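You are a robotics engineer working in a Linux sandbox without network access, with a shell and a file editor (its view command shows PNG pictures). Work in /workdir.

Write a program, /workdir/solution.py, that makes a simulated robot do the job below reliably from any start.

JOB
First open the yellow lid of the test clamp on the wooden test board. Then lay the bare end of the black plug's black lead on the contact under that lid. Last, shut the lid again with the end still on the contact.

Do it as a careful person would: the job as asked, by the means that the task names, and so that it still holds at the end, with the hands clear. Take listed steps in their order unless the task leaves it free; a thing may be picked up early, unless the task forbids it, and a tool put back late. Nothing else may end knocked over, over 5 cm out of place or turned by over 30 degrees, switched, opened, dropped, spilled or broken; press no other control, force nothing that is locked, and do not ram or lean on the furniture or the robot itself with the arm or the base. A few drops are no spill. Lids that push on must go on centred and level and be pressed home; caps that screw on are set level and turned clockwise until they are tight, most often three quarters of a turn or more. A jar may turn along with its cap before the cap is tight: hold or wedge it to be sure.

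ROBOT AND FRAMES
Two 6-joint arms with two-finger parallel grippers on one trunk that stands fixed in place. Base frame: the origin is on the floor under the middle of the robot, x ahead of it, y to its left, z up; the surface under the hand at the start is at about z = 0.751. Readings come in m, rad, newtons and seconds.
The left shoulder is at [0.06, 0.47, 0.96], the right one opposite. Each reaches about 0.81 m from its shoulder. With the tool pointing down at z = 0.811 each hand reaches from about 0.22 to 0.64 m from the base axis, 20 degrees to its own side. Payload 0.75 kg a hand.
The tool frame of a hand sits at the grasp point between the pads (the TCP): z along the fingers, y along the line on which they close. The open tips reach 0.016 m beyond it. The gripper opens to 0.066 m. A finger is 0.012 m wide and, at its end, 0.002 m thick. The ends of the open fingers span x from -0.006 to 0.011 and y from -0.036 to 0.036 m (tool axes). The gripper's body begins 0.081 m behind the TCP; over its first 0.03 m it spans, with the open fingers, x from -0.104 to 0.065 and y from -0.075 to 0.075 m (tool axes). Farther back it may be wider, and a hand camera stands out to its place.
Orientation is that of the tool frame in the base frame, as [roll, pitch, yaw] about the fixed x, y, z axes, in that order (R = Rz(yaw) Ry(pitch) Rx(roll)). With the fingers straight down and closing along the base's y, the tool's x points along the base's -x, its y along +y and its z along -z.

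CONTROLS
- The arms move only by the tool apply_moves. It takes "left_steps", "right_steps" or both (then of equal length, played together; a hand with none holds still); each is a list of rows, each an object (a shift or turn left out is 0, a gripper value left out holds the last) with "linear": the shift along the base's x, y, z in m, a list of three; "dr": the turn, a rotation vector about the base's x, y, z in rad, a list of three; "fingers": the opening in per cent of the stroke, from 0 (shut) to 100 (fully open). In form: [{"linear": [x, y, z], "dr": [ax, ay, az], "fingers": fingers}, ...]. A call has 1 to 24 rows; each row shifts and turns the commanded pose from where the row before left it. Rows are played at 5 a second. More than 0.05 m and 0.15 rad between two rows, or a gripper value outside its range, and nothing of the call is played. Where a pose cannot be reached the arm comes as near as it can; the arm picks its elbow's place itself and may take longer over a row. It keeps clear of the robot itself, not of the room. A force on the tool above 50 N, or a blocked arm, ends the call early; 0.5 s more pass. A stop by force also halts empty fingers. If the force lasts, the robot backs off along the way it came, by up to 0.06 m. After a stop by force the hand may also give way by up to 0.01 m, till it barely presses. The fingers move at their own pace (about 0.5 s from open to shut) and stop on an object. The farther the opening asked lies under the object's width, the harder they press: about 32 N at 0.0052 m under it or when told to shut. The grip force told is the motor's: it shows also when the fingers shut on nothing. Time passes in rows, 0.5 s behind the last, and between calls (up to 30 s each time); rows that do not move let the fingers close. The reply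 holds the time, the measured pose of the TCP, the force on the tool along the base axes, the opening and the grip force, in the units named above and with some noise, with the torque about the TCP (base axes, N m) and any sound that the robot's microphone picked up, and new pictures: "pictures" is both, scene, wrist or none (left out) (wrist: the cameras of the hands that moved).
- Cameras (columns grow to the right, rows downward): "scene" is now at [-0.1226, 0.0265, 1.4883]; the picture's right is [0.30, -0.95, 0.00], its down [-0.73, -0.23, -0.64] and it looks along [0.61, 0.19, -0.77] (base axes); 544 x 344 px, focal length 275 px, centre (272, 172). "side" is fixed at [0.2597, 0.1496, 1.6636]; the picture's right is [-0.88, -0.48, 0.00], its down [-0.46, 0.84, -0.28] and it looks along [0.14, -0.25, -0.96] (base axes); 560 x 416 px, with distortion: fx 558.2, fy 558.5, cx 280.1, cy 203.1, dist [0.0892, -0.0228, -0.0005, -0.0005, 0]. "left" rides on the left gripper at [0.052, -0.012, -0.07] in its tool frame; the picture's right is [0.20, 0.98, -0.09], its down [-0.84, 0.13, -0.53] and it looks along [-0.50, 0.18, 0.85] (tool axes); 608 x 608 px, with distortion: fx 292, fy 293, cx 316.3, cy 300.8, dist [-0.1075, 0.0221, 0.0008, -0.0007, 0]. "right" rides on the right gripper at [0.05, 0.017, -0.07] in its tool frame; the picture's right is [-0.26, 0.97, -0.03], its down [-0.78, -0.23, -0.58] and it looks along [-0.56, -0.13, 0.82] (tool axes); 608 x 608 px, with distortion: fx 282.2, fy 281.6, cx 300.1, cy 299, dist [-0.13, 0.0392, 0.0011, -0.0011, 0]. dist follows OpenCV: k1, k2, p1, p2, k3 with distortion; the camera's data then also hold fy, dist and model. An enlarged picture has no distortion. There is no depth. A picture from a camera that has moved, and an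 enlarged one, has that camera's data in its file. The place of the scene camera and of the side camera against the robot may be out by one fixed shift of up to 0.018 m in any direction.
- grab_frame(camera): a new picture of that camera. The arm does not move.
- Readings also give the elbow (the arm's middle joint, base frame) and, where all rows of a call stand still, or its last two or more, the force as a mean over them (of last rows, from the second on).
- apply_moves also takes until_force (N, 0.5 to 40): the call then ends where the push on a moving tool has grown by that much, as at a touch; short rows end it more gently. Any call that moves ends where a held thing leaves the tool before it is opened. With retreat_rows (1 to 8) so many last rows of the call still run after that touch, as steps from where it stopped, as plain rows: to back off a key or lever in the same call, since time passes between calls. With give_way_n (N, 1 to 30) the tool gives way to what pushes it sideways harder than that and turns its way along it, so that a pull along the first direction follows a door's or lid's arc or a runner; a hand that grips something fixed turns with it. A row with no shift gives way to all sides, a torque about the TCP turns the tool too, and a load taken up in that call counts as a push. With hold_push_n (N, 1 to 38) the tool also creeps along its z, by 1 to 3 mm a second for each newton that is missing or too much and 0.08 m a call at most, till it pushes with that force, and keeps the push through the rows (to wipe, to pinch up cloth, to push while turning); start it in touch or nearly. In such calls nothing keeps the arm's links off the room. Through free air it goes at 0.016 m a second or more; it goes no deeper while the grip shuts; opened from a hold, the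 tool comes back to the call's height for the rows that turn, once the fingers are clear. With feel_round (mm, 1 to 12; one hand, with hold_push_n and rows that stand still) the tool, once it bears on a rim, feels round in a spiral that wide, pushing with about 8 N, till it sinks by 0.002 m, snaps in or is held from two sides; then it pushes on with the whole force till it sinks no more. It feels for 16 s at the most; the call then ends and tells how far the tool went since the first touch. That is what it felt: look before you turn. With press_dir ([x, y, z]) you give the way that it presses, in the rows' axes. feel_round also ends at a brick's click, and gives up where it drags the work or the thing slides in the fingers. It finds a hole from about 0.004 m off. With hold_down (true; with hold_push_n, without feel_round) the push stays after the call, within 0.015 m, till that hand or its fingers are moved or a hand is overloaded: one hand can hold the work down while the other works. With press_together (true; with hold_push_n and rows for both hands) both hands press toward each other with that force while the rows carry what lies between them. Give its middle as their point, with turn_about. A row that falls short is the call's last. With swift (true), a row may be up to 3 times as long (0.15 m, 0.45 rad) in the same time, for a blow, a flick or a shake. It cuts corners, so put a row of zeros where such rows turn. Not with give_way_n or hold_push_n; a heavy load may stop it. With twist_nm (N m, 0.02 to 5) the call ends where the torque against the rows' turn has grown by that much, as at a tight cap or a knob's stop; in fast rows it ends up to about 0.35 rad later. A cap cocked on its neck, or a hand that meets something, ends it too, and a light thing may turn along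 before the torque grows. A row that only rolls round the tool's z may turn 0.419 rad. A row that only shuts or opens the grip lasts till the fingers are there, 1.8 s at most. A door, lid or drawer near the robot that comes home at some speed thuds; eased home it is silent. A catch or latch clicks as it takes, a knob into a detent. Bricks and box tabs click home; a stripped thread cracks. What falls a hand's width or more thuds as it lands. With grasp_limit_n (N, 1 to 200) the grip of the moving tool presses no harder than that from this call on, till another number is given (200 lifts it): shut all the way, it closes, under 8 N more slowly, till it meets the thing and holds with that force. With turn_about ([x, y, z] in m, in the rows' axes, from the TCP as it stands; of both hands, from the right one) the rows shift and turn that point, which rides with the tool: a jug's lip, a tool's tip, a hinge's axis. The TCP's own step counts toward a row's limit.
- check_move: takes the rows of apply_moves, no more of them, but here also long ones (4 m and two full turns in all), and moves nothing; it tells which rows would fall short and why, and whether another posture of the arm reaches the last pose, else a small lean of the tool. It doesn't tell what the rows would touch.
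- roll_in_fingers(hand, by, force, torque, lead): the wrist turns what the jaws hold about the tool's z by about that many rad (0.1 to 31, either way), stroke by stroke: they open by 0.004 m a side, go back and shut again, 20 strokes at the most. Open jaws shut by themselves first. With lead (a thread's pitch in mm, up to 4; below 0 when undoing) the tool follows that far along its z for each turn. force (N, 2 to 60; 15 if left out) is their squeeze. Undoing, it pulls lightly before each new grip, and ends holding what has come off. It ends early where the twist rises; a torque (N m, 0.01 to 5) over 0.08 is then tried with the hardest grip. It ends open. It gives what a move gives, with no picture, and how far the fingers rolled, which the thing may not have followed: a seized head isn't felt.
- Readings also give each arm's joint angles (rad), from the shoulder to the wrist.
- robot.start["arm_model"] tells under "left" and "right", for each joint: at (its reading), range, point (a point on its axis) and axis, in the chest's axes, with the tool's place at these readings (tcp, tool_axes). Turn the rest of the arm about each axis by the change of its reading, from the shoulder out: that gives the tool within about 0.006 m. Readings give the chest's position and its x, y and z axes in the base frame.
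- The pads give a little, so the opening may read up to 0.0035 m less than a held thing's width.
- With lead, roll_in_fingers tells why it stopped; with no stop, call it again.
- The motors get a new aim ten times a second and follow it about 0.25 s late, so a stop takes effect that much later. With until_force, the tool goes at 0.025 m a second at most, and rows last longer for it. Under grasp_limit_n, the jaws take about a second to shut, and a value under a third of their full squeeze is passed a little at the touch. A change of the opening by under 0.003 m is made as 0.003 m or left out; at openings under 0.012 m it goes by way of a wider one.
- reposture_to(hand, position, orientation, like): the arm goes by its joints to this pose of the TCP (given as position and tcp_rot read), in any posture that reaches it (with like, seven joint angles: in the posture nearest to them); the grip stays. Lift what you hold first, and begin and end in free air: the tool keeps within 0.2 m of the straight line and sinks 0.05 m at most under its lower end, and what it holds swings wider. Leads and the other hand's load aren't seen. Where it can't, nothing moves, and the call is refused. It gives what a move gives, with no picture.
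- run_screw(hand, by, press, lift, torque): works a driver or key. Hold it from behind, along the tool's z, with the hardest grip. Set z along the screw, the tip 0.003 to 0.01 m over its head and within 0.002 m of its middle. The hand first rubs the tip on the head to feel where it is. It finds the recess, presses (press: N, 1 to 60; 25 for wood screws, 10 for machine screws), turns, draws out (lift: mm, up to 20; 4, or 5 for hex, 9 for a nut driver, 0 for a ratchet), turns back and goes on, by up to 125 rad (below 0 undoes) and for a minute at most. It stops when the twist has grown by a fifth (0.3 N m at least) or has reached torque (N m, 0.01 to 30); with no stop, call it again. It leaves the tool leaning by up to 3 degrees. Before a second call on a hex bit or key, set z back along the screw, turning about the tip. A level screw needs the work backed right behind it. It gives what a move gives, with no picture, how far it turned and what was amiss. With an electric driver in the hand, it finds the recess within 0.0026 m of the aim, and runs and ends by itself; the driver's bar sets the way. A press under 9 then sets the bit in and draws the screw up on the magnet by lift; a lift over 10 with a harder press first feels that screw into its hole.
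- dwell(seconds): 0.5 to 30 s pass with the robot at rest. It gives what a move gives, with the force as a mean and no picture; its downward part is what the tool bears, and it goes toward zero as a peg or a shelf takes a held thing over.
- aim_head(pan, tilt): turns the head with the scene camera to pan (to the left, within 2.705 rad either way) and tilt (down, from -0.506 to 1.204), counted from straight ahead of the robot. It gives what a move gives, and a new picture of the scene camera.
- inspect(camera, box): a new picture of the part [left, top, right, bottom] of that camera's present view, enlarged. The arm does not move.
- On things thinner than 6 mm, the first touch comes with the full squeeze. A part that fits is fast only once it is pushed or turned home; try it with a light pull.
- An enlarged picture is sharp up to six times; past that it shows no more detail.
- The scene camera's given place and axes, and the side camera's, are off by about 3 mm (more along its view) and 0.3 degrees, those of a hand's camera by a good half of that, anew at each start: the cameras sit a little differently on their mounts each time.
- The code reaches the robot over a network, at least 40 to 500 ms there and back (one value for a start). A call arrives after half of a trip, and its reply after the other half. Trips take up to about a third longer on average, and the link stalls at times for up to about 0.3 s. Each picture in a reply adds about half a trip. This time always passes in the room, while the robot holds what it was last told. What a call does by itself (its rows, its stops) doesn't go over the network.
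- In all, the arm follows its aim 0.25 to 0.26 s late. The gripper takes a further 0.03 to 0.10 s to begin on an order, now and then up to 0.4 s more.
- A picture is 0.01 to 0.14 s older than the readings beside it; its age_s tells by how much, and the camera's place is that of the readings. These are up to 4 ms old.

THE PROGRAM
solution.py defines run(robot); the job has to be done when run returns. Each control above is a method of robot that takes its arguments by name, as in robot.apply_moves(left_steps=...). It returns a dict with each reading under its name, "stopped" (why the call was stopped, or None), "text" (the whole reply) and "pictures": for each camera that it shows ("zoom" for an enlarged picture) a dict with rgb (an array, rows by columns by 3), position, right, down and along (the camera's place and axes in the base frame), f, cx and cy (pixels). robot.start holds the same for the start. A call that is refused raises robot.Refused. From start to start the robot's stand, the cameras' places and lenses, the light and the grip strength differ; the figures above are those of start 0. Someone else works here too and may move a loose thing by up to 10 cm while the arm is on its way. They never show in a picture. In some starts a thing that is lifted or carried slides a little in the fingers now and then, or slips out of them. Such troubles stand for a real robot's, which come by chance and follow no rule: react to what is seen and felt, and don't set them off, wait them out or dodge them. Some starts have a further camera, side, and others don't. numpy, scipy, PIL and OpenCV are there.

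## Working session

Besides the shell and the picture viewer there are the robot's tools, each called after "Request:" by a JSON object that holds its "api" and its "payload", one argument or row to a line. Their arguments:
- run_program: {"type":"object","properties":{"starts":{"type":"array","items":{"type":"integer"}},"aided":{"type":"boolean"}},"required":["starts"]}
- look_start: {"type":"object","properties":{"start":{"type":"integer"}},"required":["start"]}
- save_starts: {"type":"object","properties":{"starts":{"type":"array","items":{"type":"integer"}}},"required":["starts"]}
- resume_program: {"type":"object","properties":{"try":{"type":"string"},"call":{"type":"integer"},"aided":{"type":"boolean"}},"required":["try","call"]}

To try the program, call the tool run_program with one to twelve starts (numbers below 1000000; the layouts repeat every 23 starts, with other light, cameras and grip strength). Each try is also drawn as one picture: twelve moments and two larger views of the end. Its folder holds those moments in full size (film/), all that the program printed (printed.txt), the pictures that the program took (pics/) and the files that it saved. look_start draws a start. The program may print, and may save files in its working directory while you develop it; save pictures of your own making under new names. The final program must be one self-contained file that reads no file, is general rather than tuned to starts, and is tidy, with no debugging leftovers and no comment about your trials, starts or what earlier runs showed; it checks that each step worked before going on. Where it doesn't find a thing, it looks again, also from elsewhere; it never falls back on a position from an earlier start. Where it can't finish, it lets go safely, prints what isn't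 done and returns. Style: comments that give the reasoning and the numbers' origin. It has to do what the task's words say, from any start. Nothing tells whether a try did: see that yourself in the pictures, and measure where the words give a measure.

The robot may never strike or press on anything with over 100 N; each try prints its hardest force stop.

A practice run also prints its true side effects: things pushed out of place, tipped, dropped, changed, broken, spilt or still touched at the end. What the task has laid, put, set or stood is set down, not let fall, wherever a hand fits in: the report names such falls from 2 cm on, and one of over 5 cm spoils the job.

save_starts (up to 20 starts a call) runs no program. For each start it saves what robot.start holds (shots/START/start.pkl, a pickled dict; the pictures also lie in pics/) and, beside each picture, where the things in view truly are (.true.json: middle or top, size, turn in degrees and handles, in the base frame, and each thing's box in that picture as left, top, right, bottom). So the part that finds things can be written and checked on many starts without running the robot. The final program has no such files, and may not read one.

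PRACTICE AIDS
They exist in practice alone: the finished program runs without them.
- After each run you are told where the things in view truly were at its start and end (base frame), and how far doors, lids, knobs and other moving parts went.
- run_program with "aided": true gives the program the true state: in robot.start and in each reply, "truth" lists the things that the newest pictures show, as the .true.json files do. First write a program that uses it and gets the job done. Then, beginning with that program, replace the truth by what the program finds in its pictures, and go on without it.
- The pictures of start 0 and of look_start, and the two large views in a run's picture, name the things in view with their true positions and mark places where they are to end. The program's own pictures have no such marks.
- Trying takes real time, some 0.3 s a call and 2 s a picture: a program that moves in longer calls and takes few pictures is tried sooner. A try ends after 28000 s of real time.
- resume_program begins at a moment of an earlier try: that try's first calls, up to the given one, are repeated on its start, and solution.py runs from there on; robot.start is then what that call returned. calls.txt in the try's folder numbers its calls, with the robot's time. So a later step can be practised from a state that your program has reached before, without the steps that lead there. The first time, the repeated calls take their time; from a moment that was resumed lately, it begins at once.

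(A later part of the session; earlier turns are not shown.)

Request:
{"api": "run_program", "payload": {
  "starts": [69003],
  "aided": true
}}

```text
start 69003: the program ran to its end; ended at 162 s after 75 calls; force stops 0; side effects: none; picture: runs/029_start69003/film.png
truly, at the start (base frame, m): test clamp lid middle [0.457, 0.032, 0.795], turned to -0.0 degrees (shut 0.0, open 100.0); black lead end middle [0.584, -0.087, 0.76], turned 27.0 degrees; test clamp contact top [0.445, 0.03, 0.785], turned -83.0 degrees; blackened bulb middle [0.448, 0.142, 0.847], turned -83.0 degrees; breaker switch middle [0.42, 0.31, 0.828], turned to -28.0 degrees (shut -28.0, open 28.0); black plug lead middle [0.514, -0.178, 0.761]; black plug middle [0.493, -0.307, 0.765], turned -173.0 degrees; white lead end middle [0.425, 0.417, 0.76], turned -91.0 degrees
truly, at the end (base frame, m): test clamp lid middle [0.457, 0.032, 0.795], turned to 0.1 degrees (shut 0.0, open 100.0); black lead end middle [0.442, 0.028, 0.787], turned 48.0 degrees; test clamp contact top [0.445, 0.03, 0.785], turned -83.0 degrees; breaker switch middle [0.42, 0.31, 0.828], turned to -28.0 degrees (shut -28.0, open 28.0); black plug middle [0.455, -0.206, 0.765], turned -149.0 degrees; white plug middle [0.365, 0.453, 0.765], turned -173.0 degrees; black plug lead middle [0.418, -0.081, 0.772]; blackened bulb middle [0.448, 0.142, 0.847], turned -83.0 degrees; white lead end middle [0.425, 0.417, 0.76], turned -91.0 degrees; white plug lead middle [0.396, 0.531, 0.761]
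truly, parts that move: test clamp lid turns from 0 (shut) to 100 (open) degrees: -0 at the start, -0 to 94.2 on the way, 0.1 at the end; breaker switch turns from -28 (shut) to 28 (open) degrees: -28 at the start, -28 to -28 on the way, -28 at the end
Done: the lid is shut, with the bare end on the contact under it.
```

```bash
cd /workdir && cp dev/final_v1.py solution.py; grep -B4 -A2 -E ' grip w[0-7]\.' runs/029_start69003/dbg.txt | sed -E 's/ lid [0-9.]+//; s/ +/ /g; s/\.([] ])/\1/g; s/ rear.*//' | cut -c1-110
```

```text
#31 move [ 60 -135 7] off [1 0.2 1.2] w25.1 F[-5 -5 6] end [ 69 -133 2] 20 0
#32 move [ 60 -135 4] off [ 0.7 0.1 -0.1] w25.1 F[-7 -9 7] end [ 69 -133 2] 20 0
#33 move [ 60 -135 1] off [0.7 0.2 2.6] w24.8 F[-14 -14 12] end [ 69 -133 2] 20 0
#34 move [ 60 -135 -2] off [1.2 0.9 5.5] w24.8 F[-12 -12 11] end [ 69 -133 2] 20 0
#36 grip w2.6 F[8 7 0] end [ 69 -131 3] 19 2
#37 move [ 55 -146 50] off [-1.7 -2 -3.5] w2.6 F[14 13 -9] end [ 60 -146 43] 17 5
#38 move [ -95 -115 50] off [1.7 1.6 4.1] w2.6 F[-16 -19 0] end [ -97 -111 45] 70 53
```

```bash
cd /workdir && sed -n '28,70p' runs/028_start69003/calls.txt | sed 's/ s apply_moves//; s/ s / /' | tr '\n' ';'; cat > solution.py <<'EOF'
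import numpy as np
def run(robot):
    def show(r):
        e=[t for t in r.get('truth') or [] if t['name']=='black lead end']
        print(np.round(r['right_position'],4),r['right_gripper_width'],r['right_gripper_force'],r.get('stopped'),[(t['centre'],t['yaw'],t['tilt']) for t in e])
    show(robot.start)
    show(robot.inspect(camera='right',box=[200,200,440,440]))
    for _ in range(4): show(robot.apply_moves(right_steps=[{'linear':[0,0,0.007]}]*2,pictures='wrist'))
EOF
```

```text
28 62.1;29 63.4;30 63.6 grab_frame;31 67.4;32 69.5;33 71.2;34 72.4;35 73.7;36 75.0;37 76.2;38 77.7;39 80.0;40 81.8;41 84.1;42 86.4;43 88.2;44 91.3;45 93.8;46 94.0 inspect;47 94.4 inspect;48 99.7;49 99.8 grab_frame;50 104.6;51 104.7 grab_frame;52 108.5;53 110.2;54 111.9;55 113.1;56 114.4;57 115.7;58 116.9;59 118.4;60 120.6;61 123.2;62 125.1;63 127.4;64 129.4;65 132.3;66 134.8;67 134.9 inspect;68 135.3 inspect;69 140.2;70 140.4 grab_frame;
```

Request:
{"api": "resume_program", "payload": {
  "try": "028_start69003",
  "call": 38,
  "aided": true
}}

```text
start 69003: the program crashed; ended at 78 s after 1 calls; force stops 0; side effects: black end is still touched; picture: runs/030_start69003/film.png
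truly, at the start (base frame, m): test clamp lid middle [0.457, 0.032, 0.795], turned to -0.0 degrees (shut 0.0, open 100.0); black lead end middle [0.584, -0.087, 0.76], turned 27.0 degrees; test clamp contact top [0.445, 0.03, 0.785], turned -83.0 degrees; blackened bulb middle [0.448, 0.142, 0.847], turned -83.0 degrees; breaker switch middle [0.42, 0.31, 0.828], turned to -28.0 degrees (shut -28.0, open 28.0); black plug lead middle [0.514, -0.178, 0.761]; black plug middle [0.493, -0.307, 0.765], turned -173.0 degrees; white lead end middle [0.425, 0.417, 0.76], turned -91.0 degrees
truly, at the end (base frame, m): test clamp lid middle [0.509, 0.038, 0.83], turned to 94.5 degrees (shut 0.0, open 100.0); black lead end middle [0.583, -0.086, 0.76], turned 25.0 degrees; test clamp contact top [0.445, 0.03, 0.785], turned -83.0 degrees; black plug lead middle [0.514, -0.178, 0.761]; black plug middle [0.493, -0.307, 0.765], turned -173.0 degrees; blackened bulb middle [0.448, 0.142, 0.847], turned -83.0 degrees; black sign panel offcut middle [0.779, 0.137, 0.76], turned -83.0 degrees; breaker switch middle [0.42, 0.31, 0.828], turned to -28.0 degrees (shut -28.0, open 28.0); white plug middle [0.365, 0.453, 0.765], turned -173.0 degrees; white lead end middle [0.425, 0.417, 0.76], turned -91.0 degrees; thin blue wire middle [0.929, -0.31, 0.768]; white plug lead middle [0.396, 0.531, 0.761]; white lamp holder middle [0.994, -0.148, 0.786], turned -83.0 degrees; bright blue wire middle [0.944, -0.305, 0.769]; wad of old tape middle [0.971, 0.069, 0.762], turned 121.0 degrees; long red wire middle [0.906, -0.37, 0.771]
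truly, parts that move: test clamp lid turns from 0 (shut) to 100 (open) degrees: -0 at the start, -0 to 94.5 on the way, 94.5 at the end; breaker switch turns from -28 (shut) to 28 (open) degrees: -28 at the start, -28 to -28 on the way, -28 at the end
[ 0.5649 -0.0918  0.7779] 0.005 30.7 None [([0.583, -0.086, 0.76], 25.0, 0)]
Traceback (most recent call last):
  File "solution.py", line 7, in run
    show(robot.inspect(camera='right',box=[200,200,440,440]))
    ~~~~^^^^^^^^^^^^^^^^^^^^^^^^^^^^^^^^^^^^^^^^^^^^^^^^^^^^^
  File "solution.py", line 5, in show
    print(np.round(r['right_position'],4),r['right_gripper_width'],r['right_gripper_force'],r.get('stopped'),[(t['centre'],t['yaw'],t['tilt']) for t in e])
                   ~^^^^^^^^^^^^^^^^^^
KeyError: 'right_position'
```

```bash
cd /workdir && cp solution.py dev/probe.py; cp dev/final_v1.py solution.py; ls runs/030*/pics | tail -12 | tr '\n' ' '
```

```text
052_zoom.json 052_zoom.png 
```

```bash
cd /workdir && python -c "
import cv2;a=cv2.imread('runs/030_start69003/pics/052_zoom.png');cv2.imwrite('/tmp/m.png',cv2.resize(a,(480,480),interpolation=cv2.INTER_AREA))"; cmp solution.py dev/final_v1.py && cmp solution.py dev/core.py && echo restored; head -12 solution.py
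```

```text
restored
"""Open the test clamp's lid, lay the black lead's bare end on its contact, and shut the lid.

The scene camera finds the board by its corner screws, and then serves as the ruler for all else.
The arm's readings can be centimetres off, so before each fine move the hand's camera is matched
to the scene camera's picture, which tells where the hand truly is. The right hand does all three
steps. After each it withdraws, and the step is repeated unless a new picture shows it done.
"""

import numpy as np
import cv2
from scipy import ndimage
from scipy.optimize import least_squares
```

View /tmp/m.png

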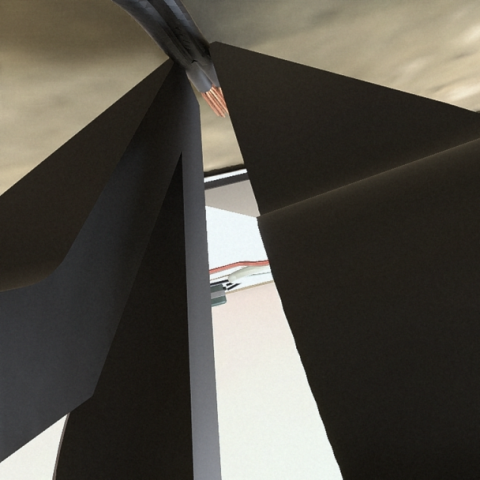

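Request:
{"api": "run_program", "payload": {
  "starts": [230014,851018]
}}

```text
start 230014: the program ran to its end; ended at 156 s after 73 calls; force stops 0; side effects: none; picture: runs/031_start230014/film.png
truly, at the start (base frame, m): test clamp lid middle [0.46, -0.058, 0.804], turned to 13.3 degrees (shut 0.0, open 100.0); black lead end middle [0.559, -0.199, 0.76], turned 16.0 degrees; test clamp contact top [0.445, -0.057, 0.785], turned -94.0 degrees; blackened bulb middle [0.469, 0.051, 0.847], turned -94.0 degrees; breaker switch middle [0.474, 0.221, 0.827], turned to -28.0 degrees (shut -28.0, open 28.0); black plug lead middle [0.473, -0.275, 0.761]; black plug middle [0.428, -0.398, 0.765], turned 176.0 degrees; white plug middle [0.447, 0.373, 0.765], turned 176.0 degrees
truly, at the end (base frame, m): test clamp lid middle [0.458, -0.058, 0.795], turned to 0.1 degrees (shut 0.0, open 100.0); black lead end middle [0.434, -0.06, 0.786], turned 44.0 degrees; test clamp contact top [0.445, -0.057, 0.785], turned -94.0 degrees; black plug middle [0.413, -0.296, 0.765], turned -158.0 degrees; black plug lead middle [0.396, -0.167, 0.771]; breaker switch middle [0.474, 0.221, 0.827], turned to -28.0 degrees (shut -28.0, open 28.0); white plug middle [0.447, 0.373, 0.765], turned 176.0 degrees; white plug lead middle [0.493, 0.443, 0.76]
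truly, parts that move: test clamp lid turns from 0 (shut) to 100 (open) degrees: 13.3 at the start, 0.1 to 95.6 on the way, 0.1 at the end; breaker switch turns from -28 (shut) to 28 (open) degrees: -28 at the start, -28 to -28 on the way, -28 at the end
Done: the lid is shut, with the bare end on the contact under it.

start 851018: the program ran to its end; ended at 158 s after 72 calls; force stops 0; side effects: none; picture: runs/031_start851018/film.png
truly, at the start (base frame, m): test clamp lid middle [0.45, -0.035, 0.805], turned to 15.0 degrees (shut 0.0, open 100.0); black lead end middle [0.563, -0.163, 0.76], turned 23.0 degrees; test clamp contact top [0.434, -0.035, 0.785], turned -87.0 degrees; blackened bulb middle [0.446, 0.075, 0.847], turned -87.0 degrees; breaker switch middle [0.431, 0.245, 0.827], turned to -28.0 degrees (shut -28.0, open 28.0); white lead end middle [0.445, 0.352, 0.76], turned -95.0 degrees; white plug middle [0.387, 0.392, 0.765], turned -177.0 degrees; white plug lead middle [0.425, 0.467, 0.761]; black plug lead middle [0.486, -0.249, 0.761]; black sign panel offcut middle [0.776, 0.044, 0.759], turned -87.0 degrees
truly, at the end (base frame, m): test clamp lid middle [0.446, -0.035, 0.795], turned to 0.0 degrees (shut 0.0, open 100.0); black lead end middle [0.429, -0.041, 0.787], turned 49.0 degrees; test clamp contact top [0.434, -0.035, 0.785], turned -87.0 degrees; black plug middle [0.43, -0.278, 0.765], turned -155.0 degrees; breaker switch middle [0.431, 0.245, 0.827], turned to -28.0 degrees (shut -28.0, open 28.0); black plug lead middle [0.401, -0.15, 0.771]; white plug middle [0.387, 0.392, 0.765], turned -177.0 degrees; white lead end middle [0.445, 0.352, 0.76], turned -95.0 degrees; white plug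 lead middle [0.425, 0.467, 0.761]; blackened bulb middle [0.446, 0.075, 0.847], turned -87.0 degrees
truly, parts that move: test clamp lid turns from 0 (shut) to 100 (open) degrees: 15 at the start, 0 to 97.2 on the way, 0 at the end; breaker switch turns from -28 (shut) to 28 (open) degrees: -28 at the start, -28 to -28 on the way, -28 at the end
Done: the lid is shut, with the bare end on the contact under it.
```

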